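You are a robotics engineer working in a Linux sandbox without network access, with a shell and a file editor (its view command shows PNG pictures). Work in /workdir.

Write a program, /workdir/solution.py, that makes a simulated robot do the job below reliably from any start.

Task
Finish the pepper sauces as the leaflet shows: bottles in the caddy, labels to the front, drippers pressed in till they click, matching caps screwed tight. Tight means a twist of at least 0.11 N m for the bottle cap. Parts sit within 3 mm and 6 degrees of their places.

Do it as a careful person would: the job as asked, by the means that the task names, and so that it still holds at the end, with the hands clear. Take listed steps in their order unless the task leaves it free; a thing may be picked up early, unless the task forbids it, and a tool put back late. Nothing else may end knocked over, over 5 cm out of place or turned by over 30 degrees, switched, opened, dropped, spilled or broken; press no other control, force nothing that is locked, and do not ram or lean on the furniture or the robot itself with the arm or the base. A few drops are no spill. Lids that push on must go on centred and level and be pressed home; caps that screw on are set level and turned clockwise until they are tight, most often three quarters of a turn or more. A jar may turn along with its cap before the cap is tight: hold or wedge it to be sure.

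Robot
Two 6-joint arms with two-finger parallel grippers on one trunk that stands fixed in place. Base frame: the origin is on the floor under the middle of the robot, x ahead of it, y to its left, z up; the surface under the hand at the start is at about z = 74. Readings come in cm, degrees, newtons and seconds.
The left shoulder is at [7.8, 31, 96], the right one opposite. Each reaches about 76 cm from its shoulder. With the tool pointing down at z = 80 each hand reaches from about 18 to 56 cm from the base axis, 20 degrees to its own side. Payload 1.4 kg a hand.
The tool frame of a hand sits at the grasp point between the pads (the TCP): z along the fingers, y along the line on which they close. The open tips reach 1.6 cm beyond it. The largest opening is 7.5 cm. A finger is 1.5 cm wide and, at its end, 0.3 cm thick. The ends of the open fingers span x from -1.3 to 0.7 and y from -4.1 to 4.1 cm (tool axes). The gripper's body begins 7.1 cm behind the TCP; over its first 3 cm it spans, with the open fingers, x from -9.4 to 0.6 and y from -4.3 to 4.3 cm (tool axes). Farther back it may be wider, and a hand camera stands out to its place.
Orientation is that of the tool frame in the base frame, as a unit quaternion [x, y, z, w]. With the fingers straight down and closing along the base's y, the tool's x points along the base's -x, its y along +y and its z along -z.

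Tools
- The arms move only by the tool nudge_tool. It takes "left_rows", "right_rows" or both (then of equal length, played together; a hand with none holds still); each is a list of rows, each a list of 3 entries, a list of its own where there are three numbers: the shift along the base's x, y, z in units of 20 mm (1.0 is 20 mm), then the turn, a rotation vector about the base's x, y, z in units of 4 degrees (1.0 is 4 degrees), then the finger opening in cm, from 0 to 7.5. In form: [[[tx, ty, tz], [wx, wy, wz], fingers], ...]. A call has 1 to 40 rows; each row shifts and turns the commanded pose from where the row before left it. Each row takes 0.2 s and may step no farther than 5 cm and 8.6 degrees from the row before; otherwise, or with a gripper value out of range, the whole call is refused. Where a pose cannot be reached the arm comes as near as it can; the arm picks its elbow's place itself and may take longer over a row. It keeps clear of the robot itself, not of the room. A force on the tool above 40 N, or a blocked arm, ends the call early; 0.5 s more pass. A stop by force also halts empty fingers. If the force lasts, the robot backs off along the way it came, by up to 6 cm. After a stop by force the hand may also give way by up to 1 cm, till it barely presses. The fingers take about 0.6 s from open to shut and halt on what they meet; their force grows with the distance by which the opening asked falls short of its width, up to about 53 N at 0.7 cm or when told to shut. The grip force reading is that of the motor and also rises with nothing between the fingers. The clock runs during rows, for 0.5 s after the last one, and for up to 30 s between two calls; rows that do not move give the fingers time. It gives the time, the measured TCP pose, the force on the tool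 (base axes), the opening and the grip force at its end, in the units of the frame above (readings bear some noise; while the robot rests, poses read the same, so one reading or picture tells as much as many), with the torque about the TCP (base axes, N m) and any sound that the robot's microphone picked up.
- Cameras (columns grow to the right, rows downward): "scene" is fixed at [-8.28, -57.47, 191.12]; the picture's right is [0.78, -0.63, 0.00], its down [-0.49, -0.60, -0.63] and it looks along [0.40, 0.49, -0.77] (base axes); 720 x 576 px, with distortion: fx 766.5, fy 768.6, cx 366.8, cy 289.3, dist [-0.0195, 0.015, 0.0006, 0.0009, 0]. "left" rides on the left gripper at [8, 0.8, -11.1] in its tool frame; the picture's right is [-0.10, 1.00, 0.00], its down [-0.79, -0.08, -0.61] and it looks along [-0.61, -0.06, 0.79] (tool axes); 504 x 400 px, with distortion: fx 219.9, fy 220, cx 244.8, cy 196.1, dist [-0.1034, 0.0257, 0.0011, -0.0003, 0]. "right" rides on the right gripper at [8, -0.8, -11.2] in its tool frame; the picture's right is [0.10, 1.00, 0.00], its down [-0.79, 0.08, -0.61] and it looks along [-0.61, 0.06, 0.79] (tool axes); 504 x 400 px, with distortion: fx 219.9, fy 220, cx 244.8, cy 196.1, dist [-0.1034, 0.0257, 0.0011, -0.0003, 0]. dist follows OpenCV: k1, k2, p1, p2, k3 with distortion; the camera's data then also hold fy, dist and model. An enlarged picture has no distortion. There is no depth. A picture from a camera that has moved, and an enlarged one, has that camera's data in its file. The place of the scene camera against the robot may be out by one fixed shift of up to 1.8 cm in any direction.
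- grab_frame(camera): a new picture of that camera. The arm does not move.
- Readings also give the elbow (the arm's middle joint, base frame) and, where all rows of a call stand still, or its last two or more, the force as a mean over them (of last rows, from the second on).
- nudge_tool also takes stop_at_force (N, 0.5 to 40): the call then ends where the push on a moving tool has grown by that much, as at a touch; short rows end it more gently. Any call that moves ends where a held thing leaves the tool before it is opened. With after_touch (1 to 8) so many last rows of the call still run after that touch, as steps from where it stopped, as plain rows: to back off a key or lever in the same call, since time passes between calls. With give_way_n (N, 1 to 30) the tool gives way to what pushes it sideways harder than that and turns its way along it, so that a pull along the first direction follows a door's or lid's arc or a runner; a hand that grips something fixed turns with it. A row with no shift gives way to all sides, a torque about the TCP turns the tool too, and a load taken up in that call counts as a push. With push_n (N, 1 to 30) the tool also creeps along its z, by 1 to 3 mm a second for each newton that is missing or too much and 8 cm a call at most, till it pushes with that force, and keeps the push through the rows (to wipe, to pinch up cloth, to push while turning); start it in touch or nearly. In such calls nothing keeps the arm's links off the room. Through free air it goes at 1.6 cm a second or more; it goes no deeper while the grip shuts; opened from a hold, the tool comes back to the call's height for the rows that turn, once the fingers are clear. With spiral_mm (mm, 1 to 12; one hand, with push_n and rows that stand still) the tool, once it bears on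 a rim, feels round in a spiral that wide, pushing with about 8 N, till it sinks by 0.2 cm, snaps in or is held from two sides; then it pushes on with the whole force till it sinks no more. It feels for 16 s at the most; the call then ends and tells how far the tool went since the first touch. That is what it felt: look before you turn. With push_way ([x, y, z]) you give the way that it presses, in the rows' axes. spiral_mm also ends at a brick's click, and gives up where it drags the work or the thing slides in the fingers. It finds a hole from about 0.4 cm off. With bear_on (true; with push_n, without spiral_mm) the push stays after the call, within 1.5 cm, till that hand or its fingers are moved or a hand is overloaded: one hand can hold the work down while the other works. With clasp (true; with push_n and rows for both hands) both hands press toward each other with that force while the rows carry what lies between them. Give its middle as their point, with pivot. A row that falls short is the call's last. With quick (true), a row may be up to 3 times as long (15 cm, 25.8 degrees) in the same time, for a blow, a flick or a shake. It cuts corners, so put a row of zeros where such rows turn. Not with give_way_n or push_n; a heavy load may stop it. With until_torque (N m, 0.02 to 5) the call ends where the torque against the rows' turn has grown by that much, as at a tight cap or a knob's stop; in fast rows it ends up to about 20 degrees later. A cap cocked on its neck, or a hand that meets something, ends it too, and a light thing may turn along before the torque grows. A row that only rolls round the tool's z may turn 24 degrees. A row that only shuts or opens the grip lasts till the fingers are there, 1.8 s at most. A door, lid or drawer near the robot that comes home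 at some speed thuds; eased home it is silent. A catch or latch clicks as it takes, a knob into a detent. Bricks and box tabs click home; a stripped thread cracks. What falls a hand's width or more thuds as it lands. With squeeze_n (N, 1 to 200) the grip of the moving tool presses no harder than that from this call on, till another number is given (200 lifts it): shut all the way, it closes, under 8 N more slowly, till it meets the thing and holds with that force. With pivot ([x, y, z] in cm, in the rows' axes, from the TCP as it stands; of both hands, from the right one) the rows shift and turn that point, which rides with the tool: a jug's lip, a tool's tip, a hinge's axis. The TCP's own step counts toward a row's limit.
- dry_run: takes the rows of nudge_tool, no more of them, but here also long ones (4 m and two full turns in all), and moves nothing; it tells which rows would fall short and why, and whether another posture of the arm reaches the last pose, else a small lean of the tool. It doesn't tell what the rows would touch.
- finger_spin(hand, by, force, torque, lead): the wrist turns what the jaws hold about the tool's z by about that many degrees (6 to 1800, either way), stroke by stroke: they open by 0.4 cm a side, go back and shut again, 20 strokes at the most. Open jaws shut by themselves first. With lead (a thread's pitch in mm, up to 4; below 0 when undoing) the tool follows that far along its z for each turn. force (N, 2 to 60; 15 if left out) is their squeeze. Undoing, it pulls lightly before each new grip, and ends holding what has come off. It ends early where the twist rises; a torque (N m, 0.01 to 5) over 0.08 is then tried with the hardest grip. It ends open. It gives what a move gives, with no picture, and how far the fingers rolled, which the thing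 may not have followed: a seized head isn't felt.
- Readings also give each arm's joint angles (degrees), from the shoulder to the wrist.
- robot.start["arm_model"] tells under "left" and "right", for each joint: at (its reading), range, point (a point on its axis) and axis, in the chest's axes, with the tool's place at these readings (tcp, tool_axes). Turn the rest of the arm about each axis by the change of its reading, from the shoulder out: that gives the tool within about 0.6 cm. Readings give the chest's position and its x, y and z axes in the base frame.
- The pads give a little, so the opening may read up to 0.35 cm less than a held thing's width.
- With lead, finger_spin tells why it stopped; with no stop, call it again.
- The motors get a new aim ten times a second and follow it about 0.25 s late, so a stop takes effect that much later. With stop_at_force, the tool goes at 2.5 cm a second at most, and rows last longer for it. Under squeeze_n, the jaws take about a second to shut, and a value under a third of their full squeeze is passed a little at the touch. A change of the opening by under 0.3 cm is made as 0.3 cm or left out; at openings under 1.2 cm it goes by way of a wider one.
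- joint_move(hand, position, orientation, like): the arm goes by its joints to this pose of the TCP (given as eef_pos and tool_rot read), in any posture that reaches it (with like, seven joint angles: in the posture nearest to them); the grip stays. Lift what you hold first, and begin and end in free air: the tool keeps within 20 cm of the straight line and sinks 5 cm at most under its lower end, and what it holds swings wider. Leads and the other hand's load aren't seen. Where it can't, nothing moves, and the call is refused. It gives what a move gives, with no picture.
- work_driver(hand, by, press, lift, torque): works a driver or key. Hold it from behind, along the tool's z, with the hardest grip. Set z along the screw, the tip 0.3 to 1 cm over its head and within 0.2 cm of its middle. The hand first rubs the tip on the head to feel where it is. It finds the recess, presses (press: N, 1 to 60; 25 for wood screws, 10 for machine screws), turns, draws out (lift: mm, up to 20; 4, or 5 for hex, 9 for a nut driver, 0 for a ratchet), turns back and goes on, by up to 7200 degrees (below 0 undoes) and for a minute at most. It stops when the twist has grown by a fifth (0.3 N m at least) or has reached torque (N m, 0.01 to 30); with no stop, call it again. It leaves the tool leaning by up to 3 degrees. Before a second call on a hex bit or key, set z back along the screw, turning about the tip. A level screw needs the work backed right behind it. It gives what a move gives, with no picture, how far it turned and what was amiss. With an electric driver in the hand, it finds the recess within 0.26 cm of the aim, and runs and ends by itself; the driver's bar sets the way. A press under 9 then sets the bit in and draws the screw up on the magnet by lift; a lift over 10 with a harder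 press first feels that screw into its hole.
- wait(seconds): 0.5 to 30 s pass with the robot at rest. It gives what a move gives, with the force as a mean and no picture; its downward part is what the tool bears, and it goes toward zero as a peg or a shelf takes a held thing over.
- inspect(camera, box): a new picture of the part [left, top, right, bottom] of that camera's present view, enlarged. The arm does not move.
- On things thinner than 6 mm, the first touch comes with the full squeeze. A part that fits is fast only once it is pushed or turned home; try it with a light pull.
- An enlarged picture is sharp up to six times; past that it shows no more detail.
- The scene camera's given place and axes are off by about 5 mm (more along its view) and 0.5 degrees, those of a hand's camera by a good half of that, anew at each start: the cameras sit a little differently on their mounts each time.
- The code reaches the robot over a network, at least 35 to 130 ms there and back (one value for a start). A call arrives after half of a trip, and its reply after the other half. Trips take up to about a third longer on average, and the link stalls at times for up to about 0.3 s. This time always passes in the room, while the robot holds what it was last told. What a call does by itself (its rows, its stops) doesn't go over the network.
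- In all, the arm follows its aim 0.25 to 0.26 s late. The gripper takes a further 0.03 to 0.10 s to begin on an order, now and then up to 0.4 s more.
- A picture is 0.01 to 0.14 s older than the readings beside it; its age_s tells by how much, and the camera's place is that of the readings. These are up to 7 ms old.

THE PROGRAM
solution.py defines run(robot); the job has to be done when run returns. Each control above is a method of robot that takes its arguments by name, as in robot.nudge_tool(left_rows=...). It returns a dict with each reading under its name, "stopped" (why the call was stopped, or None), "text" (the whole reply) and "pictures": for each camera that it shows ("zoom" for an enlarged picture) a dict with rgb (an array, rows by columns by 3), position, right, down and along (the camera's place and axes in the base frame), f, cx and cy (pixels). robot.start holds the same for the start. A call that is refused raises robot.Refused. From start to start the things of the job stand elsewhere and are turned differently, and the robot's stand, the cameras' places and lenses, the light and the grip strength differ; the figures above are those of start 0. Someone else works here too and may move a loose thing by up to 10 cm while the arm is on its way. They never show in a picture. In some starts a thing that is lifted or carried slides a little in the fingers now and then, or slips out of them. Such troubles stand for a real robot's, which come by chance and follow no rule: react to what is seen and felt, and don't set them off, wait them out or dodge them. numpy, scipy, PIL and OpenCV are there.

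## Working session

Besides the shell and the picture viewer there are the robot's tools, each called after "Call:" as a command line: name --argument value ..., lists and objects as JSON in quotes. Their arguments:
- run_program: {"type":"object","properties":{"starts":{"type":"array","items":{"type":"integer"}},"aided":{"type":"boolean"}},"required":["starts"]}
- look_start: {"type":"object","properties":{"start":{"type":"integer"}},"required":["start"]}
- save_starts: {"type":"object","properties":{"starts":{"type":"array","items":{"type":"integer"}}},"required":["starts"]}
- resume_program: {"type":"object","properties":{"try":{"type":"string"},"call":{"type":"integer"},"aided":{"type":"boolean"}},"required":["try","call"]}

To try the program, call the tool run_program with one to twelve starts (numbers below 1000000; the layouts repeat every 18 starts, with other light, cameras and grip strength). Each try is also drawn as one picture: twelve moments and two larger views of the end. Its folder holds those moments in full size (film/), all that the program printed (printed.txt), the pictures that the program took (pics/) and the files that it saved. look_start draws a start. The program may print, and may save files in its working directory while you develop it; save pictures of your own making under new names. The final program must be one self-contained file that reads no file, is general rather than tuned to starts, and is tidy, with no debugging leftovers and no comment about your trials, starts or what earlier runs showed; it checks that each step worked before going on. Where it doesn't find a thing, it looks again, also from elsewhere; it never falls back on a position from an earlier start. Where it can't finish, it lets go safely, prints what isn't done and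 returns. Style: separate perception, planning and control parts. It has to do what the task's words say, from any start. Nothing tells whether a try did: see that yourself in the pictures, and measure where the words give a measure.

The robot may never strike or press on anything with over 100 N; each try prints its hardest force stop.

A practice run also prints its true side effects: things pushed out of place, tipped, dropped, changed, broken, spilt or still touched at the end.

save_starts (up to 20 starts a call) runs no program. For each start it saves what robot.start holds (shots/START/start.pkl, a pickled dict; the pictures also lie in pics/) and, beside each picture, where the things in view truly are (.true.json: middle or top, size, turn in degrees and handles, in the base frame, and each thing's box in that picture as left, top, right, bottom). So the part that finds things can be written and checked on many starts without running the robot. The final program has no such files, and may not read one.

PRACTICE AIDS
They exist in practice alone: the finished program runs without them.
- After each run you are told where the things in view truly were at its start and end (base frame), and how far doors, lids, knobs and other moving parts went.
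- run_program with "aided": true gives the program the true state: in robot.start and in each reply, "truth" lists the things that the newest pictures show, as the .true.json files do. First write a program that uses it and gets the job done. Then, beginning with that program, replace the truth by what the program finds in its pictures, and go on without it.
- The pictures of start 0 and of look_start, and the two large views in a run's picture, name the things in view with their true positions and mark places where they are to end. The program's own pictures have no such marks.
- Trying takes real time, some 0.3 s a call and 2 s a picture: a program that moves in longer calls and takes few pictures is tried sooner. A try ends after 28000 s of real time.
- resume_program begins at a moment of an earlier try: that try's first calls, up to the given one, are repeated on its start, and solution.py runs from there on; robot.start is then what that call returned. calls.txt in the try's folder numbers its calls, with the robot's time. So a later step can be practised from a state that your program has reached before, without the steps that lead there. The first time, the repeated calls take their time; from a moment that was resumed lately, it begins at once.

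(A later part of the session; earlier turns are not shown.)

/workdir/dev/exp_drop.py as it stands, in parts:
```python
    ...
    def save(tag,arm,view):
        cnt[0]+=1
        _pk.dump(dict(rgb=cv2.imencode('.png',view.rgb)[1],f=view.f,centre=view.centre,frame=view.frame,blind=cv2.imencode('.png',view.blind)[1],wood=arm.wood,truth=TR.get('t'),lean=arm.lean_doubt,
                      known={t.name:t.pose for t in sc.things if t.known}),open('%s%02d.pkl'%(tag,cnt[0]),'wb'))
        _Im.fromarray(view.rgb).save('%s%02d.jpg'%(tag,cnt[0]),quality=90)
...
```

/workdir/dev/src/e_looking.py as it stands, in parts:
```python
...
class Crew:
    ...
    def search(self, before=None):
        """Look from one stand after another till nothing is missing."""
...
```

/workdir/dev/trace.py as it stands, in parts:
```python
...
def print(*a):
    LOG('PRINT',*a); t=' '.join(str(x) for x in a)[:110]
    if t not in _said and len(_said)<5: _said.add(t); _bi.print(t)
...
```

Call:
run_program --starts '[181,182,183,184,185,186,187,188,189,190,191,192]'

```text
start 181: the program ran to its end; ended at 2210 s after 1250 calls; force stops 0; side effects: none; picture: runs/047_start181/film.png
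truly, at the start (base frame, cm): sauce caddy middle [54.8, -4.7, 76.0], turned -77.0 degrees; pepper sauce bottle middle [58.6, 14.8, 79.9], turned -61.0 degrees; pepper sauce bottle middle [48.7, 25.9, 79.9], turned 36.0 degrees; pepper sauce bottle middle [50.2, 11.6, 79.9], turned 0.0 degrees; dripper middle [36.8, -25.4, 76.0], turned -98.0 degrees; bottle cap middle [63.5, -27.9, 75.7], turned -71.0 degrees; dripper middle [36.1, -30.4, 76.0], turned -98.0 degrees; bottle cap middle [67.4, -19.6, 75.7], turned -108.0 degrees; dripper middle [35.4, -35.3, 76.0], turned -98.0 degrees; bottle cap middle [55.0, -30.6, 75.7], turned 28.0 degrees; dripper rest middle [36.1, -30.4, 74.8], turned -98.0 degrees; measuring cup middle [40.0, -66.0, 93.6], turned -90.0 degrees
truly, at the end (base frame, cm): sauce caddy middle [55.1, -4.8, 76.0], turned -79.0 degrees; pepper sauce bottle middle [53.6, 2.6, 80.9], turned -79.0 degrees; pepper sauce bottle middle [55.1, -4.8, 80.9], turned -80.0 degrees; pepper sauce bottle middle [56.6, -12.2, 80.9], turned -80.0 degrees; bottle cap middle [53.6, 2.6, 87.3], turned -16.0 degrees; bottle cap middle [55.1, -4.8, 87.3], turned -30.0 degrees; bottle cap middle [56.6, -12.2, 87.3], turned 37.0 degrees; dripper rest middle [36.1, -30.3, 74.8], turned -99.0 degrees; measuring cup middle [40.0, -66.0, 93.6], turned -90.0 degrees
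Starting over: the red cap is not where it was
Starting over: the yellow cap does not go into its place
Starting over: the yellow cap does not go into its place
Starting over: the yellow cap does not go into its place
Starting over: the caddy is not where it was
The pepper sauces are finished.

start 182: the program ran to its end; ended at 1730 s after 927 calls; force stops 0; side effects: none; picture: runs/047_start182/film.png
truly, at the start (base frame, cm): sauce caddy middle [44.1, 3.1, 76.0], turned -82.0 degrees; pepper sauce bottle middle [53.9, 20.7, 79.9], turned -107.0 degrees; pepper sauce bottle middle [34.4, 43.4, 79.9], turned 8.0 degrees; pepper sauce bottle middle [31.2, 15.7, 79.9], turned 115.0 degrees; dripper middle [36.0, -14.9, 76.0], turned -77.0 degrees; bottle cap middle [38.5, -35.2, 75.7], turned 87.0 degrees; dripper middle [37.2, -19.8, 76.0], turned -77.0 degrees; bottle cap middle [57.7, -13.0, 75.7], turned -68.0 degrees; dripper middle [38.3, -24.7, 76.0], turned -77.0 degrees; bottle cap middle [56.7, -24.6, 75.7], turned -64.0 degrees; dripper rest middle [37.2, -19.8, 74.8], turned -77.0 degrees; measuring cup middle [30.0, -56.0, 93.6], turned -90.0 degrees
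truly, at the end (base frame, cm): sauce caddy middle [43.5, 1.5, 76.0], turned -70.0 degrees; pepper sauce bottle middle [41.0, 8.6, 80.9], turned -73.0 degrees; pepper sauce bottle middle [43.5, 1.5, 80.9], turned -73.0 degrees; pepper sauce bottle middle [46.1, -5.5, 80.9], turned -73.0 degrees; dripper middle [41.0, 8.6, 87.3], turned -28.0 degrees; bottle cap middle [41.0, 8.6, 87.3], turned 151.0 degrees; dripper middle [43.5, 1.5, 87.3], turned -148.0 degrees; bottle cap middle [43.5, 1.5, 87.3], turned -43.0 degrees; dripper middle [46.1, -5.5, 87.3], turned -147.0 degrees; bottle cap middle [46.1, -5.5, 87.3], turned -26.0 degrees; measuring cup middle [30.0, -56.0, 93.6], turned -90.0 degrees; dripper rest middle [36.8, -19.6, 74.8], turned -76.0 degrees; rice jar middle [41.5, -58.0, 99.2], turned -80.0 degrees; lid middle [41.5, -58.0, 107.7], turned -80.0 degrees; rice cooker heat dial middle [52.3, -65.0, 96.2], turned to 210.0 degrees (shut 210.0, open 0.0)
truly, parts that move: rice cooker heat dial turns from 210 (shut) to 0 (open) degrees: 210 at the start, 210 to 210 on the way, 210 at the end
Starting over: the dripper stands elsewhere than planned for
Starting over: the left arm was stopped: stopped in row 6 (left hand): the arm was blocked (hand on something outside); the commanded pose is now the measured one
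The pepper sauces are finished.

start 183: the program ran to its end; ended at 1593 s after 849 calls; force stops 0; side effects: none; picture: runs/047_start183/film.png
truly, at the start (base frame, cm): sauce caddy middle [39.8, 7.9, 76.0], turned -76.0 degrees; pepper sauce bottle middle [49.2, 29.8, 79.9], turned 168.0 degrees; pepper sauce bottle middle [41.3, 41.9, 79.9], turned -143.0 degrees; pepper sauce bottle middle [34.1, 26.2, 79.9], turned -72.0 degrees; dripper middle [38.7, -14.7, 76.0], turned -93.0 degrees; bottle cap middle [52.2, -26.0, 75.7], turned -102.0 degrees; dripper middle [38.5, -19.7, 76.0], turned -93.0 degrees; bottle cap middle [50.2, -9.9, 75.7], turned -81.0 degrees; dripper middle [38.3, -24.7, 76.0], turned -93.0 degrees; bottle cap middle [47.3, -18.3, 75.7], turned -131.0 degrees; measuring cup middle [30.0, -51.0, 93.6], turned -90.0 degrees; rice jar middle [41.5, -53.0, 99.2], turned -80.0 degrees; lid middle [41.5, -53.0, 107.7], turned -80.0 degrees; rice cooker heat dial middle [52.3, -60.0, 96.2], turned to 210.0 degrees (shut 210.0, open 0.0); dripper rest middle [38.5, -19.7, 74.8], turned -93.0 degrees; top drawer middle [45.1, -76.0, 78.3], slid to 0.0 (shut 0.0, open 47.5)
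truly, at the end (base frame, cm): sauce caddy middle [38.0, 5.8, 76.0], turned -64.0 degrees; pepper sauce bottle middle [34.7, 12.5, 80.9], turned -67.0 degrees; pepper sauce bottle middle [38.0, 5.8, 80.9], turned -67.0 degrees; pepper sauce bottle middle [41.3, -1.0, 80.9], turned -65.0 degrees; dripper middle [34.7, 12.5, 87.3], turned -67.0 degrees; bottle cap middle [34.7, 12.5, 87.3], turned -73.0 degrees; dripper middle [41.3, -1.0, 87.3], turned -141.0 degrees; bottle cap middle [38.0, 5.8, 87.3], turned -35.0 degrees; dripper middle [38.0, 5.8, 87.3], turned 42.0 degrees; bottle cap middle [41.3, -1.0, 87.3], turned -82.0 degrees; measuring cup middle [30.0, -51.0, 93.6], turned -90.0 degrees; rice jar middle [41.5, -53.0, 99.2], turned -80.0 degrees; lid middle [41.5, -53.0, 107.7], turned -80.0 degrees; dripper rest middle [38.4, -19.9, 74.8], turned -94.0 degrees; rice cooker heat dial middle [52.3, -60.0, 96.2], turned to 210.0 degrees (shut 210.0, open 0.0); leaflet middle [66.5, 37.7, 87.3], turned -93.0 degrees
truly, parts that move: rice cooker heat dial turns from 210 (shut) to 0 (open) degrees: 210 at the start, 210 to 210 on the way, 210 at the end; top drawer slides from 0 (shut) to 475 (open) mm: 0 at the start, 0 to 0 on the way, 0 at the end
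The pepper sauces are finished.

start 184: the program ran to its end; ended at 1618 s after 870 calls; force stops 0; side effects: none; picture: runs/047_start184/film.png
truly, at the start (base frame, cm): sauce caddy middle [28.9, 3.1, 76.0], turned -96.0 degrees; pepper sauce bottle middle [41.9, 19.8, 79.9], turned -85.0 degrees; pepper sauce bottle middle [22.7, 25.7, 79.9], turned 82.0 degrees; pepper sauce bottle middle [38.6, 11.9, 79.9], turned -151.0 degrees; dripper middle [24.8, -19.7, 76.0], turned -90.0 degrees; bottle cap middle [38.2, -29.5, 75.7], turned 86.0 degrees; dripper middle [24.8, -24.7, 76.0], turned -90.0 degrees; bottle cap middle [42.5, -19.5, 75.7], turned -57.0 degrees; dripper middle [24.8, -29.7, 76.0], turned -90.0 degrees; bottle cap middle [35.2, -19.4, 75.7], turned -132.0 degrees; dripper rest middle [24.8, -24.7, 74.8], turned -90.0 degrees; leaflet middle [61.6, -17.0, 87.3], turned 90.0 degrees
truly, at the end (base frame, cm): sauce caddy middle [28.9, 3.1, 76.0], turned -96.0 degrees; pepper sauce bottle middle [29.7, 10.6, 80.9], turned -99.0 degrees; pepper sauce bottle middle [28.9, 3.1, 80.9], turned -99.0 degrees; pepper sauce bottle middle [28.1, -4.3, 80.9], turned -99.0 degrees; dripper middle [28.9, 3.1, 87.3], turned -42.0 degrees; bottle cap middle [29.7, 10.6, 87.3], turned 130.0 degrees; dripper middle [28.1, -4.3, 87.3], turned -129.0 degrees; bottle cap middle [28.9, 3.1, 87.3], turned 6.0 degrees; dripper middle [29.7, 10.6, 87.3], turned 52.0 degrees; bottle cap middle [28.1, -4.3, 87.3], turned -71.0 degrees; measuring cup middle [20.0, -56.0, 93.6], turned -90.0 degrees; dripper rest middle [26.1, -24.5, 74.8], turned -87.0 degrees; rice jar middle [31.5, -58.0, 99.2], turned -80.0 degrees; leaflet middle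 [60.2, 33.5, 87.3], turned -82.0 degrees; leaflet middle [61.6, -17.0, 87.3], turned 90.0 degrees; rice cooker middle [55.3, -65.0, 100.5], turned -90.0 degrees
truly, parts that move: rice cooker heat dial turns from 210 (shut) to 0 (open) degrees: 210 at the start, 210 to 210 on the way, 210 at the end
The pepper sauces are finished.

start 185: the program ran to its end; ended at 2888 s after 1424 calls; force stops 0; side effects: ps green bottle on the floor; ps dripper on the floor; ps green cap on the floor; picture: runs/047_start185/film.png
truly, at the start (base frame, cm): sauce caddy middle [54.4, -4.7, 76.0], turned -117.0 degrees; pepper sauce bottle middle [56.8, 16.8, 79.9], turned -69.0 degrees; pepper sauce bottle middle [52.1, 27.3, 79.9], turned 18.0 degrees; pepper sauce bottle middle [48.9, 12.3, 79.9], turned 169.0 degrees; dripper middle [34.8, -14.9, 76.0], turned -94.0 degrees; bottle cap middle [44.4, -30.1, 75.7], turned -98.0 degrees; dripper middle [34.5, -19.9, 76.0], turned -94.0 degrees; bottle cap middle [62.0, -22.2, 75.7], turned -60.0 degrees; dripper middle [34.2, -24.9, 76.0], turned -94.0 degrees; bottle cap middle [56.2, -27.0, 75.7], turned 62.0 degrees; measuring cup middle [40.0, -66.0, 93.6], turned -90.0 degrees; rice jar middle [51.5, -68.0, 99.2], turned -80.0 degrees; lid middle [51.5, -68.0, 107.7], turned -80.0 degrees; dripper rest middle [34.5, -19.9, 74.8], turned -94.0 degrees
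truly, at the end (base frame, cm): sauce caddy middle [56.0, -6.1, 76.0], turned -106.0 degrees; pepper sauce bottle middle [44.3, 9.0, 2.0], turned -159.0 degrees; pepper sauce bottle middle [56.0, -6.1, 80.9], turned -109.0 degrees; pepper sauce bottle middle [53.9, -13.3, 80.9], turned -106.0 degrees; dripper middle [46.6, 3.1, 2.0], turned -159.0 degrees; bottle cap middle [46.7, 2.8, 2.0], turned -159.0 degrees; dripper middle [56.0, -6.1, 87.3], turned 71.0 degrees; bottle cap middle [56.0, -6.1, 87.3], turned -52.0 degrees; dripper middle [53.9, -13.3, 87.3], turned 74.0 degrees; bottle cap middle [53.9, -13.3, 87.3], turned 51.0 degrees; dripper rest middle [34.4, -20.1, 74.8], turned -95.0 degrees; measuring cup middle [40.0, -66.0, 93.6], turned -90.0 degrees
Starting over: the caddy has been moved
Starting over: the caddy has been moved
Starting over: the red bottle stands elsewhere than planned for
Starting over: the caddy is not where it was
Starting over: the caddy is not where it was
Starting over: the caddy is not where it was
Starting over: the caddy is not where it was
Starting over: the caddy is not where it was
Starting over: the caddy is not where it was
Starting over: the caddy is not where it was
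Starting over: the caddy is not where it was
Starting over: the caddy is not where it was
Starting over: the caddy is not where it was
Starting over: the caddy is not where it was
Starting over: the caddy is not where it was
Starting over: the caddy is not where it was
Starting over: the caddy is not where it was
Starting over: the caddy is not where it was
Starting over: the caddy is not where it was
Starting over: the caddy is not where it was
Starting over: the caddy is not where it was
Starting over: the caddy is not where it was
Starting over: the caddy is not where it was
Starting over: the caddy is not where it was
Not done: screw the green cap tight

start 186: the program ran to its end; ended at 1678 s after 915 calls; force stops 0; side effects: none; picture: runs/047_start186/film.png
truly, at the start (base frame, cm): sauce caddy middle [35.2, 5.5, 76.0], turned -69.0 degrees; pepper sauce bottle middle [49.8, 19.5, 79.9], turned -41.0 degrees; pepper sauce bottle middle [37.6, 36.2, 79.9], turned -53.0 degrees; pepper sauce bottle middle [22.0, 11.9, 79.9], turned -103.0 degrees; dripper middle [20.6, -19.7, 76.0], turned -55.0 degrees; bottle cap middle [41.4, -31.2, 75.7], turned -146.0 degrees; dripper middle [23.5, -23.8, 76.0], turned -55.0 degrees; bottle cap middle [32.7, -23.2, 75.7], turned 95.0 degrees; dripper middle [26.4, -27.9, 76.0], turned -55.0 degrees; bottle cap middle [34.6, -14.4, 75.7], turned -95.0 degrees; dripper rest middle [23.5, -23.8, 74.8], turned -55.0 degrees; leaflet middle [66.6, -17.0, 87.3], turned 90.0 degrees; leaflet middle [65.0, 28.6, 87.3], turned -92.0 degrees
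truly, at the end (base frame, cm): sauce caddy middle [35.2, 5.5, 76.0], turned -69.0 degrees; pepper sauce bottle middle [32.5, 12.5, 80.9], turned -72.0 degrees; pepper sauce bottle middle [35.2, 5.5, 80.9], turned -72.0 degrees; pepper sauce bottle middle [37.9, -1.5, 80.9], turned -71.0 degrees; dripper middle [37.9, -1.5, 87.3], turned 146.0 degrees; bottle cap middle [32.5, 12.5, 87.3], turned -56.0 degrees; dripper middle [35.2, 5.5, 87.3], turned 64.0 degrees; bottle cap middle [35.2, 5.5, 87.3], turned 149.0 degrees; dripper middle [32.5, 12.5, 87.3], turned 79.0 degrees; bottle cap middle [37.9, -1.5, 87.3], turned -28.0 degrees; measuring cup middle [25.0, -56.0, 93.6], turned -90.0 degrees; dripper rest middle [24.9, -23.3, 74.8], turned -55.0 degrees; rice jar middle [36.5, -58.0, 99.2], turned -80.0 degrees; rice cooker heat dial middle [47.3, -65.0, 96.2], turned to 210.0 degrees (shut 210.0, open 0.0); leaflet middle [65.0, 28.6, 87.3], turned -92.0 degrees
truly, parts that move: rice cooker heat dial turns from 210 (shut) to 0 (open) degrees: 210 at the start, 210 to 210 on the way, 210 at the end
Starting over: the red bottle is not where it was
Starting over: the green bottle stands elsewhere than planned for
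Starting over: the dripper rest is not where it was
Starting over: the dripper rest is not where it was
The pepper sauces are finished.

start 187: the program ran to its end; ended at 2026 s after 1044 calls; force stops 0; side effects: none; picture: runs/047_start187/film.png
truly, at the start (base frame, cm): sauce caddy middle [48.8, -4.9, 76.0], turned 22.0 degrees; pepper sauce bottle middle [55.1, 19.3, 79.9], turned 91.0 degrees; pepper sauce bottle middle [56.7, 27.0, 79.9], turned 74.0 degrees; pepper sauce bottle middle [39.6, 17.3, 79.9], turned -137.0 degrees; dripper middle [39.6, -17.8, 76.0], turned -87.0 degrees; bottle cap middle [55.2, -35.9, 75.7], turned -104.0 degrees; dripper middle [39.9, -22.8, 76.0], turned -87.0 degrees; bottle cap middle [59.1, -19.8, 75.7], turned -162.0 degrees; dripper middle [40.2, -27.8, 76.0], turned -87.0 degrees; bottle cap middle [61.0, -26.2, 75.7], turned -112.0 degrees; dripper rest middle [39.9, -22.8, 74.8], turned -87.0 degrees
truly, at the end (base frame, cm): sauce caddy middle [49.8, -4.0, 76.0], turned 26.0 degrees; pepper sauce bottle middle [43.0, -7.2, 80.9], turned 25.0 degrees; pepper sauce bottle middle [49.8, -4.0, 80.9], turned 23.0 degrees; pepper sauce bottle middle [56.6, -0.6, 80.9], turned 24.0 degrees; dripper middle [56.6, -0.6, 87.3], turned -171.0 degrees; bottle cap middle [43.0, -7.2, 87.3], turned -103.0 degrees; dripper middle [49.8, -4.0, 87.3], turned 130.0 degrees; bottle cap middle [49.8, -4.0, 87.3], turned -124.0 degrees; dripper middle [43.0, -7.2, 87.3], turned 174.0 degrees; bottle cap middle [56.6, -0.6, 87.3], turned -101.0 degrees; measuring cup middle [35.0, -61.0, 93.6], turned -90.0 degrees; dripper rest middle [40.0, -22.7, 74.8], turned -86.0 degrees; rice jar middle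 [46.5, -63.0, 99.2], turned -80.0 degrees; lid middle [46.5, -63.0, 107.7], turned -80.0 degrees
Starting over: the left arm was stopped: stopped in row 5 (left hand): the held thing left the tool; the commanded pose is now the measured one
The pepper sauces are finished.

start 188: the program ran to its end; ended at 1695 s after 888 calls; force stops 0; side effects: none; picture: runs/047_start188/film.png
truly, at the start (base frame, cm): sauce caddy middle [50.2, 0.5, 76.0], turned -101.0 degrees; pepper sauce bottle middle [56.3, 16.7, 79.9], turned -89.0 degrees; pepper sauce bottle middle [55.7, 36.1, 79.9], turned 172.0 degrees; pepper sauce bottle middle [36.4, 10.8, 79.9], turned 28.0 degrees; dripper middle [36.2, -23.2, 76.0], turned -84.0 degrees; bottle cap middle [50.9, -37.1, 75.7], turned -88.0 degrees; dripper middle [36.8, -28.2, 76.0], turned -84.0 degrees; bottle cap middle [56.1, -21.2, 75.7], turned 18.0 degrees; dripper middle [37.3, -33.1, 76.0], turned -84.0 degrees; bottle cap middle [66.8, -27.7, 75.7], turned -29.0 degrees; dripper rest middle [36.8, -28.2, 74.8], turned -84.0 degrees; measuring cup middle [40.0, -61.0, 93.6], turned -90.0 degrees
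truly, at the end (base frame, cm): sauce caddy middle [50.5, -1.5, 76.0], turned -89.0 degrees; pepper sauce bottle middle [50.3, 6.0, 80.9], turned -90.0 degrees; pepper sauce bottle middle [50.5, -1.5, 80.9], turned -92.0 degrees; pepper sauce bottle middle [50.6, -9.0, 80.9], turned -90.0 degrees; bottle cap middle [50.3, 6.0, 87.3], turned -70.0 degrees; bottle cap middle [50.5, -1.5, 87.3], turned 49.0 degrees; bottle cap middle [50.6, -9.0, 87.3], turned 14.0 degrees; dripper rest middle [36.5, -28.2, 74.8], turned -86.0 degrees; measuring cup middle [40.0, -61.0, 93.6], turned -90.0 degrees; rice jar middle [51.5, -63.0, 99.2], turned -80.0 degrees; lid middle [51.5, -63.0, 107.7], turned -80.0 degrees
The pepper sauces are finished.

start 189: the program ran to its end; ended at 1552 s after 858 calls; force stops 0; side effects: none; picture: runs/047_start189/film.png
truly, at the start (base frame, cm): sauce caddy middle [45.4, -7.3, 76.0], turned -56.0 degrees; pepper sauce bottle middle [42.7, 15.9, 79.9], turned -74.0 degrees; pepper sauce bottle middle [51.7, 13.6, 79.9], turned -61.0 degrees; pepper sauce bottle middle [31.0, 5.3, 79.9], turned -94.0 degrees; dripper middle [35.7, -28.2, 76.0], turned -112.0 degrees; bottle cap middle [45.5, -43.9, 75.7], turned -105.0 degrees; dripper middle [33.8, -32.8, 76.0], turned -112.0 degrees; bottle cap middle [47.0, -26.7, 75.7], turned 11.0 degrees; dripper middle [31.9, -37.5, 76.0], turned -112.0 degrees; bottle cap middle [54.0, -33.2, 75.7], turned -89.0 degrees; dripper rest middle [33.8, -32.8, 74.8], turned -112.0 degrees
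truly, at the end (base frame, cm): sauce caddy middle [42.8, -6.8, 76.0], turned -72.0 degrees; pepper sauce bottle middle [40.5, 0.3, 80.9], turned -75.0 degrees; pepper sauce bottle middle [42.8, -6.8, 80.9], turned -75.0 degrees; pepper sauce bottle middle [45.1, -14.0, 80.9], turned -75.0 degrees; dripper middle [40.5, 0.3, 87.3], turned 134.0 degrees; bottle cap middle [40.5, 0.3, 87.3], turned -50.0 degrees; dripper middle [42.8, -6.8, 87.3], turned 164.0 degrees; bottle cap middle [42.8, -6.8, 87.3], turned 93.0 degrees; dripper middle [45.1, -14.0, 87.3], turned -164.0 degrees; bottle cap middle [45.1, -14.0, 87.3], turned -65.0 degrees; dripper rest middle [33.9, -32.9, 74.8], turned -111.0 degrees; measuring cup middle [30.0, -66.0, 93.6], turned -90.0 degrees; rice jar middle [41.5, -68.0, 99.2], turned -80.0 degrees
Starting over: the yellow cap has been moved
The pepper sauces are finished.

start 190: the program ran to its end; ended at 167 s after 149 calls; force stops 0; side effects: none; picture: runs/047_start190/film.png
truly, at the start (base frame, cm): sauce caddy middle [38.6, 0.4, 76.0], turned -122.0 degrees; pepper sauce bottle middle [48.6, 16.8, 79.9], turned -62.0 degrees; pepper sauce bottle middle [41.7, 32.3, 79.9], turned -3.0 degrees; pepper sauce bottle middle [38.0, 19.3, 79.9], turned -22.0 degrees; dripper middle [33.6, -19.1, 76.0], turned -119.0 degrees; bottle cap middle [46.5, -32.9, 75.7], turned 74.0 degrees; dripper middle [31.2, -23.5, 76.0], turned -119.0 degrees; bottle cap middle [45.5, -21.2, 75.7], turned -55.0 degrees; dripper middle [28.7, -27.9, 76.0], turned -119.0 degrees; bottle cap middle [57.0, -24.6, 75.7], turned -92.0 degrees; dripper rest middle [31.2, -23.5, 74.8], turned -119.0 degrees; measuring cup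 middle [30.0, -61.0, 93.6], turned -90.0 degrees; rice jar middle [41.5, -63.0, 99.2], turned -80.0 degrees; leaflet middle [67.4, 28.7, 87.3], turned -83.0 degrees; leaflet middle [71.6, -22.0, 87.3], turned 90.0 degrees
truly, at the end (base frame, cm): sauce caddy middle [38.6, 0.4, 76.0], turned -122.0 degrees; pepper sauce bottle middle [48.6, 16.8, 79.9], turned -62.0 degrees; pepper sauce bottle middle [41.7, 32.3, 79.9], turned -3.0 degrees; pepper sauce bottle middle [38.0, 19.3, 79.9], turned -22.0 degrees; dripper middle [33.6, -19.1, 76.0], turned -119.0 degrees; bottle cap middle [46.5, -32.9, 75.7], turned 74.0 degrees; dripper middle [31.2, -23.5, 76.0], turned -119.0 degrees; bottle cap middle [45.5, -21.2, 75.7], turned -55.0 degrees; dripper middle [28.7, -27.9, 76.0], turned -119.0 degrees; bottle cap middle [57.0, -24.6, 75.7], turned -92.0 degrees; dripper rest middle [31.2, -23.5, 74.8], turned -119.0 degrees; measuring cup middle [30.0, -61.0, 93.6], turned -90.0 degrees; rice jar middle [41.5, -63.0, 99.2], turned -80.0 degrees; leaflet middle [67.4, 28.7, 87.3], turned -83.0 degrees
truly, parts that move: rice cooker heat dial turns from 210 (shut) to 0 (open) degrees: 210 at the start, 210 to 210 on the way, 210 at the end
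Starting over: not found: green bottle
Starting over: not found: green bottle
Starting over: the green bottle has not been found
Starting over: the green bottle has not been found
Starting over: the green bottle has not been found
Starting over: the green bottle has not been found
Not done: set the green bottle in the caddy; set the yellow bottle in the caddy; set the red bottle in the caddy; press a dripper into the green bottle; press a dripper into the yellow bottle; press a dripper into the red bottle; screw the green cap tight; screw the yellow cap tight; screw the red cap tight

start 191: the program ran to its end; ended at 1547 s after 831 calls; force stops 0; side effects: none; picture: runs/047_start191/film.png
truly, at the start (base frame, cm): sauce caddy middle [50.3, -7.9, 76.0], turned -124.0 degrees; pepper sauce bottle middle [47.6, 14.1, 79.9], turned -55.0 degrees; pepper sauce bottle middle [43.3, 25.2, 79.9], turned -43.0 degrees; pepper sauce bottle middle [34.5, 7.0, 79.9], turned -58.0 degrees; dripper middle [41.6, -26.8, 76.0], turned -99.0 degrees; bottle cap middle [56.4, -43.3, 75.7], turned -8.0 degrees; dripper middle [40.8, -31.8, 76.0], turned -99.0 degrees; bottle cap middle [53.6, -24.3, 75.7], turned -94.0 degrees; dripper middle [40.0, -36.7, 76.0], turned -99.0 degrees; bottle cap middle [59.4, -25.7, 75.7], turned -94.0 degrees; measuring cup middle [35.0, -66.0, 93.6], turned -90.0 degrees; rice jar middle [46.5, -68.0, 99.2], turned -80.0 degrees; dripper rest middle [40.8, -31.8, 74.8], turned -99.0 degrees; rice cooker heat dial middle [57.3, -75.0, 96.2], turned to 210.0 degrees (shut 210.0, open 0.0)
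truly, at the end (base frame, cm): sauce caddy middle [47.1, -8.3, 76.0], turned -121.0 degrees; pepper sauce bottle middle [50.9, -1.8, 80.9], turned -121.0 degrees; pepper sauce bottle middle [47.1, -8.3, 80.9], turned -123.0 degrees; pepper sauce bottle middle [43.3, -14.8, 80.9], turned -122.0 degrees; bottle cap middle [50.9, -1.8, 87.3], turned 115.0 degrees; bottle cap middle [47.1, -8.3, 87.3], turned -56.0 degrees; bottle cap middle [43.3, -14.8, 87.3], turned -57.0 degrees; dripper rest middle [40.6, -31.6, 74.8], turned -99.0 degrees; measuring cup middle [35.0, -66.0, 93.6], turned -90.0 degrees; rice jar middle [46.5, -68.0, 99.2], turned -80.0 degrees
truly, parts that move: rice cooker heat dial turns from 210 (shut) to 0 (open) degrees: 210 at the start, 210 to 210 on the way, 210 at the end
Starting over: the left hand cannot push any farther
The pepper sauces are finished.

start 192: the program ran to its end; ended at 1832 s after 983 calls; force stops 0; side effects: none; picture: runs/047_start192/film.png
truly, at the start (base frame, cm): sauce caddy middle [46.6, -5.2, 76.0], turned -117.0 degrees; pepper sauce bottle middle [47.9, 16.6, 79.9], turned -90.0 degrees; pepper sauce bottle middle [49.5, 23.1, 79.9], turned 61.0 degrees; pepper sauce bottle middle [32.8, 9.7, 79.9], turned 41.0 degrees; dripper middle [32.1, -16.7, 76.0], turned -127.0 degrees; bottle cap middle [43.0, -44.3, 75.7], turned -55.0 degrees; dripper middle [29.1, -20.7, 76.0], turned -127.0 degrees; bottle cap middle [42.0, -27.5, 75.7], turned -4.0 degrees; dripper middle [26.1, -24.8, 76.0], turned -127.0 degrees; bottle cap middle [49.4, -25.2, 75.7], turned -93.0 degrees; dripper rest middle [29.1, -20.7, 74.8], turned -127.0 degrees; leaflet middle [71.6, -27.0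, 87.3], turned 90.0 degrees
truly, at the end (base frame, cm): sauce caddy middle [47.2, -6.0, 76.0], turned -103.0 degrees; pepper sauce bottle middle [48.9, 1.4, 80.9], turned -104.0 degrees; pepper sauce bottle middle [47.2, -6.0, 80.9], turned -106.0 degrees; pepper sauce bottle middle [45.5, -13.3, 80.9], turned -105.0 degrees; dripper middle [48.9, 1.4, 87.3], turned -94.0 degrees; bottle cap middle [48.9, 1.4, 87.3], turned -47.0 degrees; dripper middle [47.2, -6.0, 87.3], turned -90.0 degrees; bottle cap middle [47.2, -6.0, 87.3], turned 92.0 degrees; dripper middle [45.5, -13.3, 87.3], turned -179.0 degrees; bottle cap middle [45.5, -13.3, 87.3], turned 0.0 degrees; dripper rest middle [29.5, -20.8, 74.8], turned -126.0 degrees; measuring cup middle [30.0, -66.0, 93.6], turned -90.0 degrees; rice jar middle [41.5, -68.0, 99.2], turned -80.0 degrees
Starting over: the right arm was stopped: stopped in row 5 (right hand): the held thing left the tool; the commanded pose is now the measured one
Starting over: the caddy is not where it was
Starting over: the caddy is not where it was
The pepper sauces are finished.
```

```bash
cd /workdir/runs; ls 047_start185 047_start190; cat 047_start185/printed.txt | uniq -c; ls 047_start185/pics | wc -l; ls 047_start190/pics | head -5; ls 047_start185/film; ls 047_start185/pics | head -8
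```

```text
047_start185:
calls.txt
film
film.png
pics
printed.txt
solution.py

047_start190:
calls.txt
film
film.png
pics
printed.txt
solution.py
      2 Starting over: the caddy has been moved
      1 Starting over: the red bottle stands elsewhere than planned for
     21 Starting over: the caddy is not where it was
      1 Not done: screw the green cap tight
852
000_left.json
000_left.png
000_right.json
000_right.png
000_scene.json
00_0s.png
01_61s.png
02_146s.png
03_250s.png
04_396s.png
05_779s.png
06_962s.png
07_1318s.png
08_1631s.png
09_2005s.png
10_2743s.png
11_2888s.png
000_left.json
000_left.png
000_right.json
000_right.png
000_scene.json
000_scene.png
001_zoom.json
001_zoom.png
```

View /workdir/runs/047_start185/film.png

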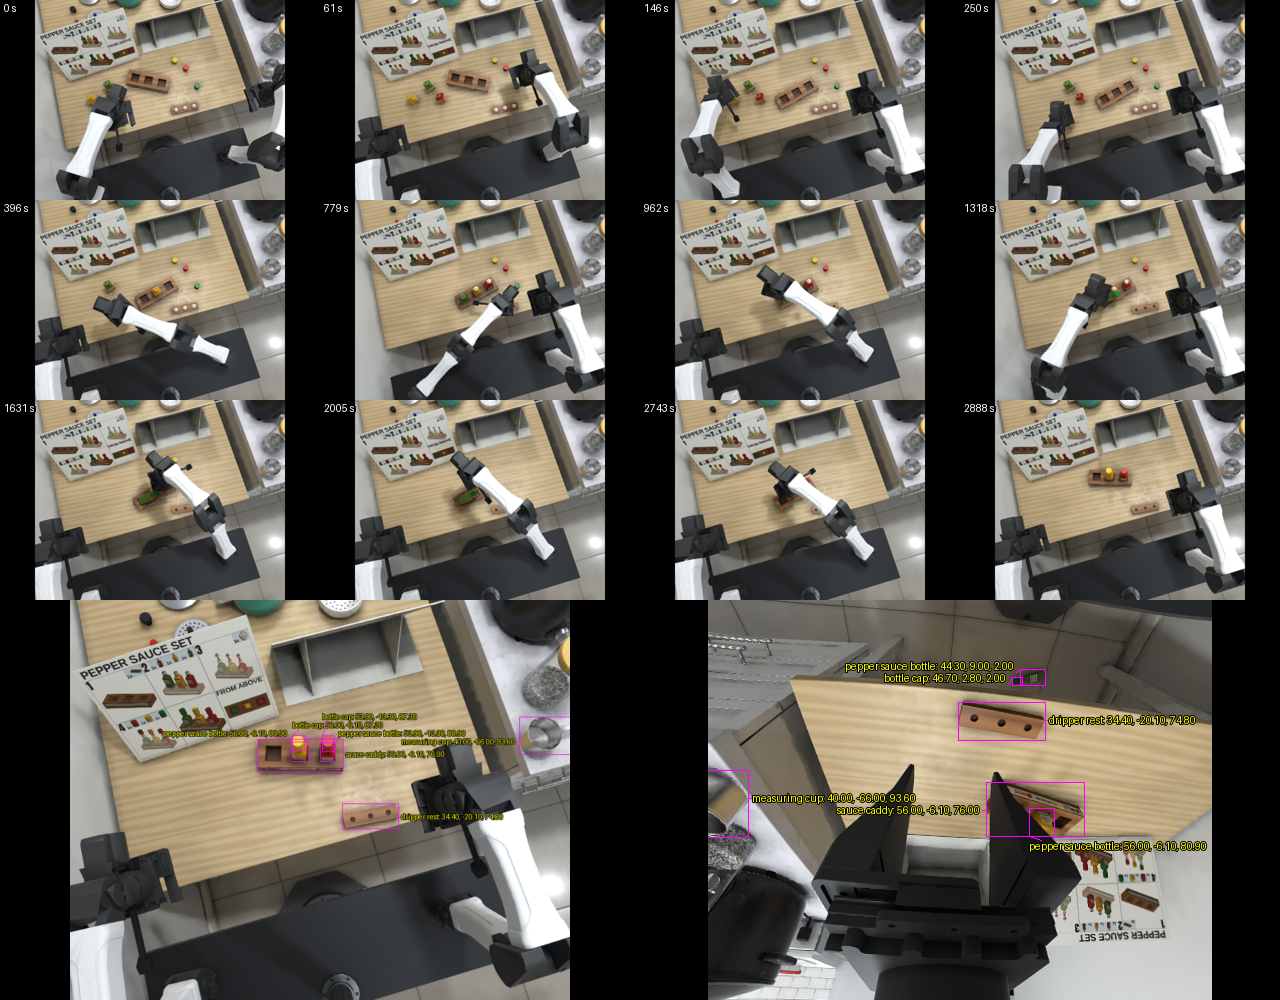

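View /workdir/runs/047_start190/film.png

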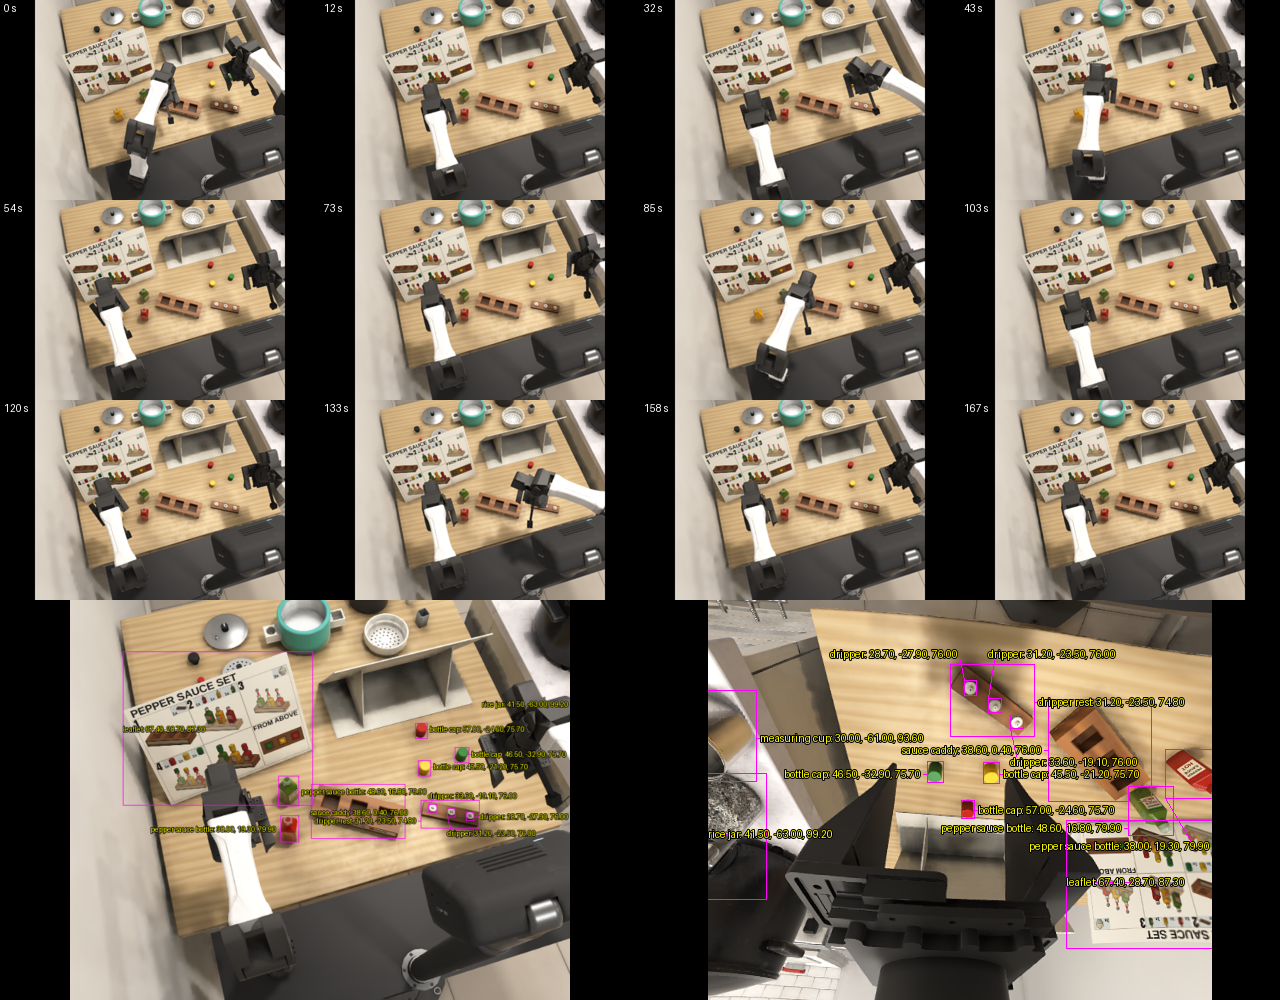

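```bash
cd /workdir/runs; cat ../dev/mos.py | head -30; ls 047_start190/pics/*.png | wc -l; cat 047_start190/pics/010_zoom.json; echo; python3 - <<'E'
from PIL import Image, ImageDraw
import glob
fs=sorted(glob.glob('/workdir/runs/047_start190/pics/*_zoom.png'))[4:34]
W=Image.new('RGB',(6*260,5*220))
for i,f in enumerate(fs):
    im=Image.open(f).convert('RGB'); im.thumbnail((258,218)); ImageDraw.Draw(im).text((2,2),f[-12:-9],fill=(0,255,255)); W.paste(im,(i%6*260,i//6*220))
W.save('/tmp/m190.png')
E
awk '{print}' 047_start185/calls.txt | sed -n '1p;600p;700p;750p;800p;850p;900p'
```

```text
import sys,numpy as np
from PIL import Image
out=sys.argv[1];cols=int(sys.argv[2]);W=int(sys.argv[3]);fs=sys.argv[4:]
ims=[Image.open(f).convert('RGB') for f in fs]
Hh=int(W*0.8)
rows=(len(ims)+cols-1)//cols
m=Image.new('RGB',(W*cols,Hh*rows))
for i,im in enumerate(ims):
    s=min(W/im.width,Hh/im.height)
    m.paste(im.resize((int(im.width*s),int(im.height*s)),Image.LANCZOS),((i%cols)*W,(i//cols)*Hh))
m.save(out)
102
{"position": [17.83, 30.87, 112.26], "right": [0.0991, 0.9951, 0.0104], "down": [0.717, -0.0787, 0.6927], "along": [0.6901, -0.0611, -0.7212], "f": 322.5, "cx": 429.6, "cy": 320.0, "age_s": 0.036}
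1 0.2 s inspect
600 1205.5 s nudge_tool
700 1424.6 s nudge_tool
750 1525.4 s nudge_tool
800 1620.7 s nudge_tool
850 1723.6 s nudge_tool
900 1823.7 s nudge_tool
```

View /tmp/m190.png

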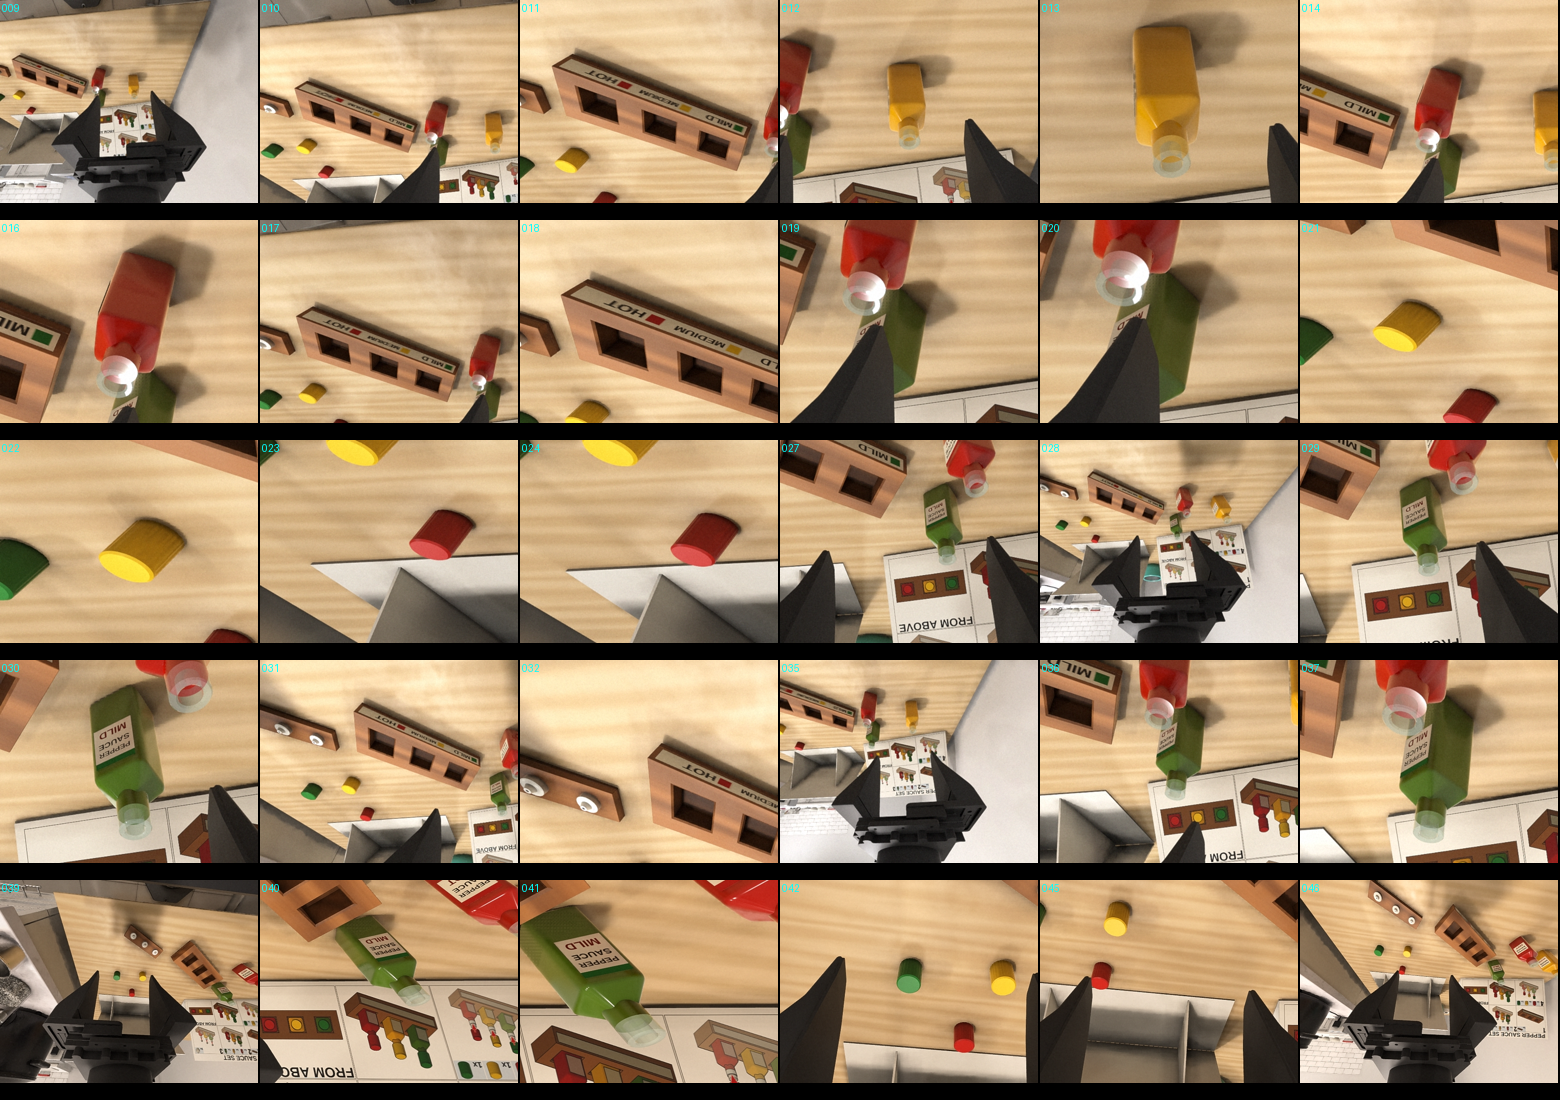

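```bash
cd /workdir/runs; cat > ../dev/sheet.py <<'E'
import sys,glob,re
from PIL import Image, ImageDraw
d,a,b=sys.argv[1],int(sys.argv[2]),int(sys.argv[3]); st=int(sys.argv[4]) if len(sys.argv)>4 else 1
T={int(l.split()[0]):l.split()[1] for l in open(d+'/calls.txt')}
fs=sorted((int(re.search(r'(\d+)_zoom',f)[1]),f) for f in glob.glob(d+'/pics/*_zoom.png'))
fs=[x for x in fs if a<=x[0]<=b][::st][:42]
W=Image.new('RGB',(7*220,(len(fs)+6)//7*180))
for i,(n,f) in enumerate(fs):
    im=Image.open(f).convert('RGB'); im.thumbnail((218,178)); ImageDraw.Draw(im).text((2,2),'%d %ss'%(n,T.get(n)),fill=(0,255,255)); W.paste(im,(i%7*220,i//7*180))
W.save('/tmp/sheet.png'); print(len(fs))
E
python3 ../dev/sheet.py 047_start185 590 830
```

```text
42
```

View /tmp/sheet.png

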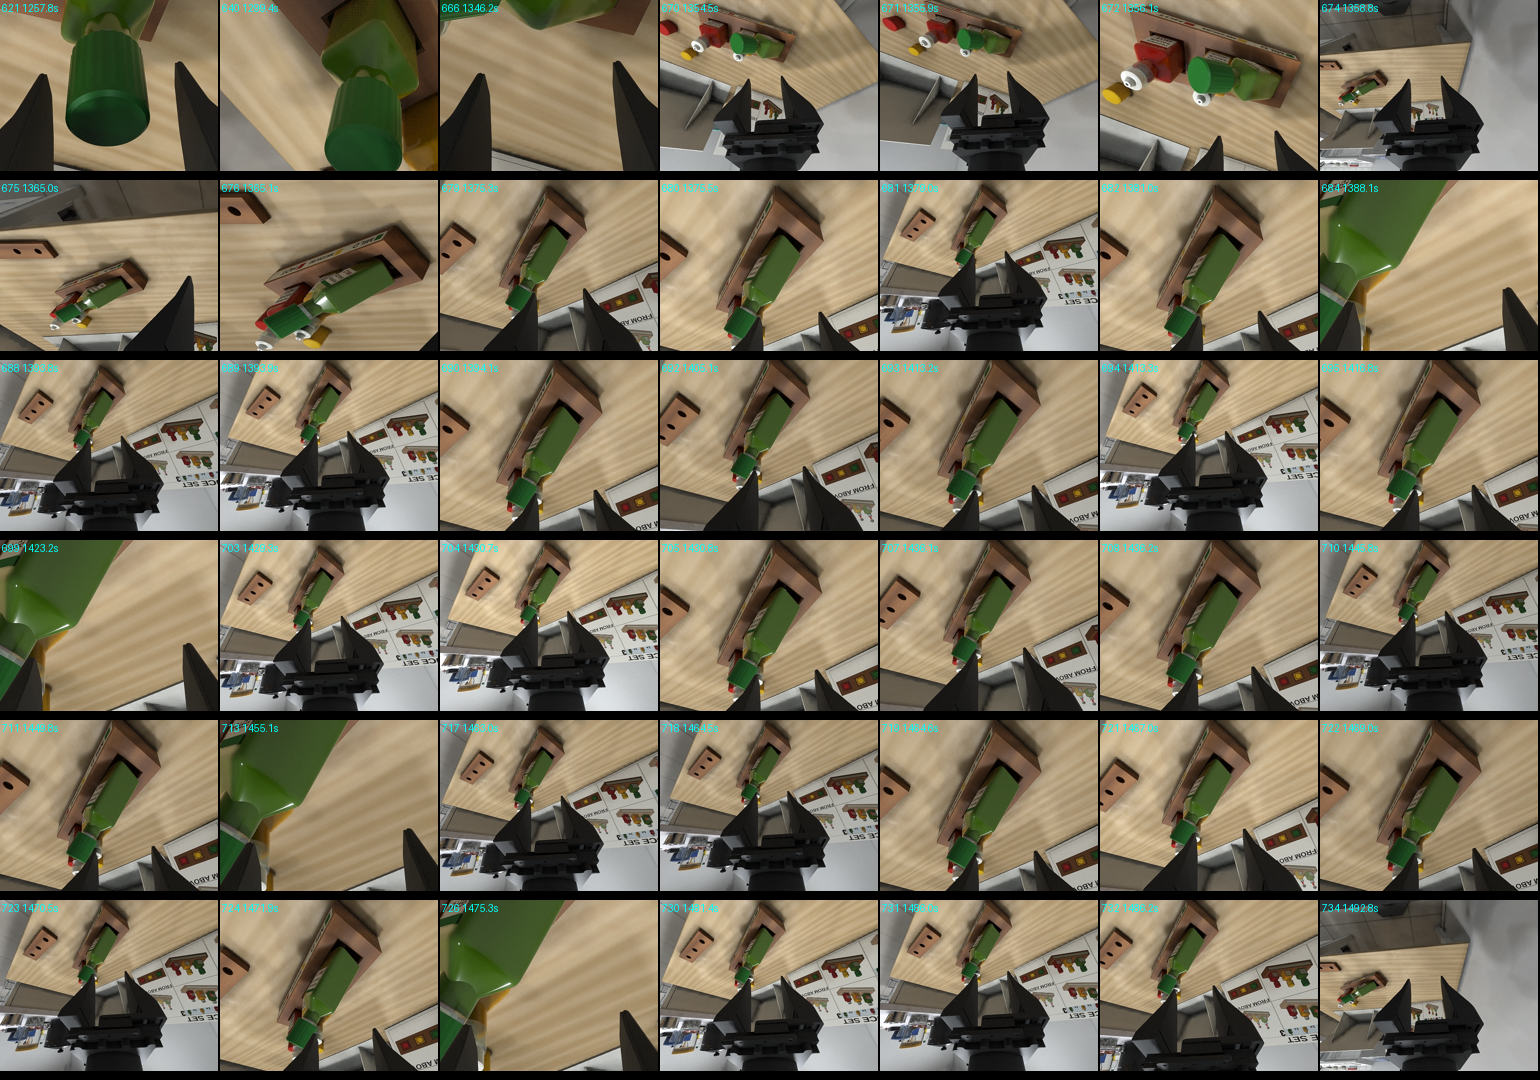

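```bash
cd /workdir/runs; python3 ../dev/sheet.py 047_start185 400 672; sed -n '616,670p' 047_start185/calls.txt | awk '{printf "%s:%s:%s ",$1,$2,substr($4,1,1)}'; echo; for n in 621 640 666; do cat 047_start185/pics/${n}_zoom.json; echo; done
```

```text
38
616:1236.1:i 617:1246.2:n 618:1246.4:i 619:1246.6:i 620:1250.0:i 621:1257.8:n 622:1257.9:i 623:1261.9:i 624:1264.2:i 625:1266.8:i 626:1271.2:n 627:1271.4:i 628:1273.3:n 629:1275.5:n 630:1277.0:n 631:1277.1:i 632:1277.3:i 633:1280.2:i 634:1283.9:n 635:1284.0:i 636:1288.0:i 637:1290.2:i 638:1293.1:i 639:1298.0:n 640:1299.4:n 641:1300.8:n 642:1301.0:i 643:1302.9:n 644:1305.2:n 645:1306.6:n 646:1306.8:i 647:1306.9:i 648:1310.0:i 649:1313.8:n 650:1313.9:i 651:1317.8:i 652:1319.8:i 653:1322.4:i 654:1326.9:n 655:1327.0:i 656:1328.8:n 657:1331.0:n 658:1332.5:n 659:1332.6:i 660:1332.8:i 661:1335.1:i 662:1338.3:n 663:1338.4:i 664:1341.7:i 665:1343.7:i 666:1346.2:i 667:1350.3:n 668:1350.4:i 669:1352.2:n 670:1354.5:n 
{"position": [35.77, -5.46, 97.96], "right": [-0.5012, 0.8643, -0.0429], "down": [0.5397, 0.3509, 0.7653], "along": [0.6764, 0.3604, -0.6423], "f": 803.8, "cx": 261.7, "cy": 269.4, "age_s": 0.047}
{"position": [48.86, 6.57, 100.15], "right": [0.9669, -0.1686, 0.1917], "down": [-0.2522, -0.5152, 0.8191], "along": [-0.0392, -0.8403, -0.5407], "f": 665.3, "cx": 545.4, "cy": 502.1, "age_s": 0.035}
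{"position": [36.24, -6.02, 99.47], "right": [-0.4909, 0.8661, -0.0942], "down": [0.5341, 0.3846, 0.7529], "along": [0.6884, 0.3192, -0.6513], "f": 813.7, "cx": 257.1, "cy": 269.5, "age_s": 0.026}
```

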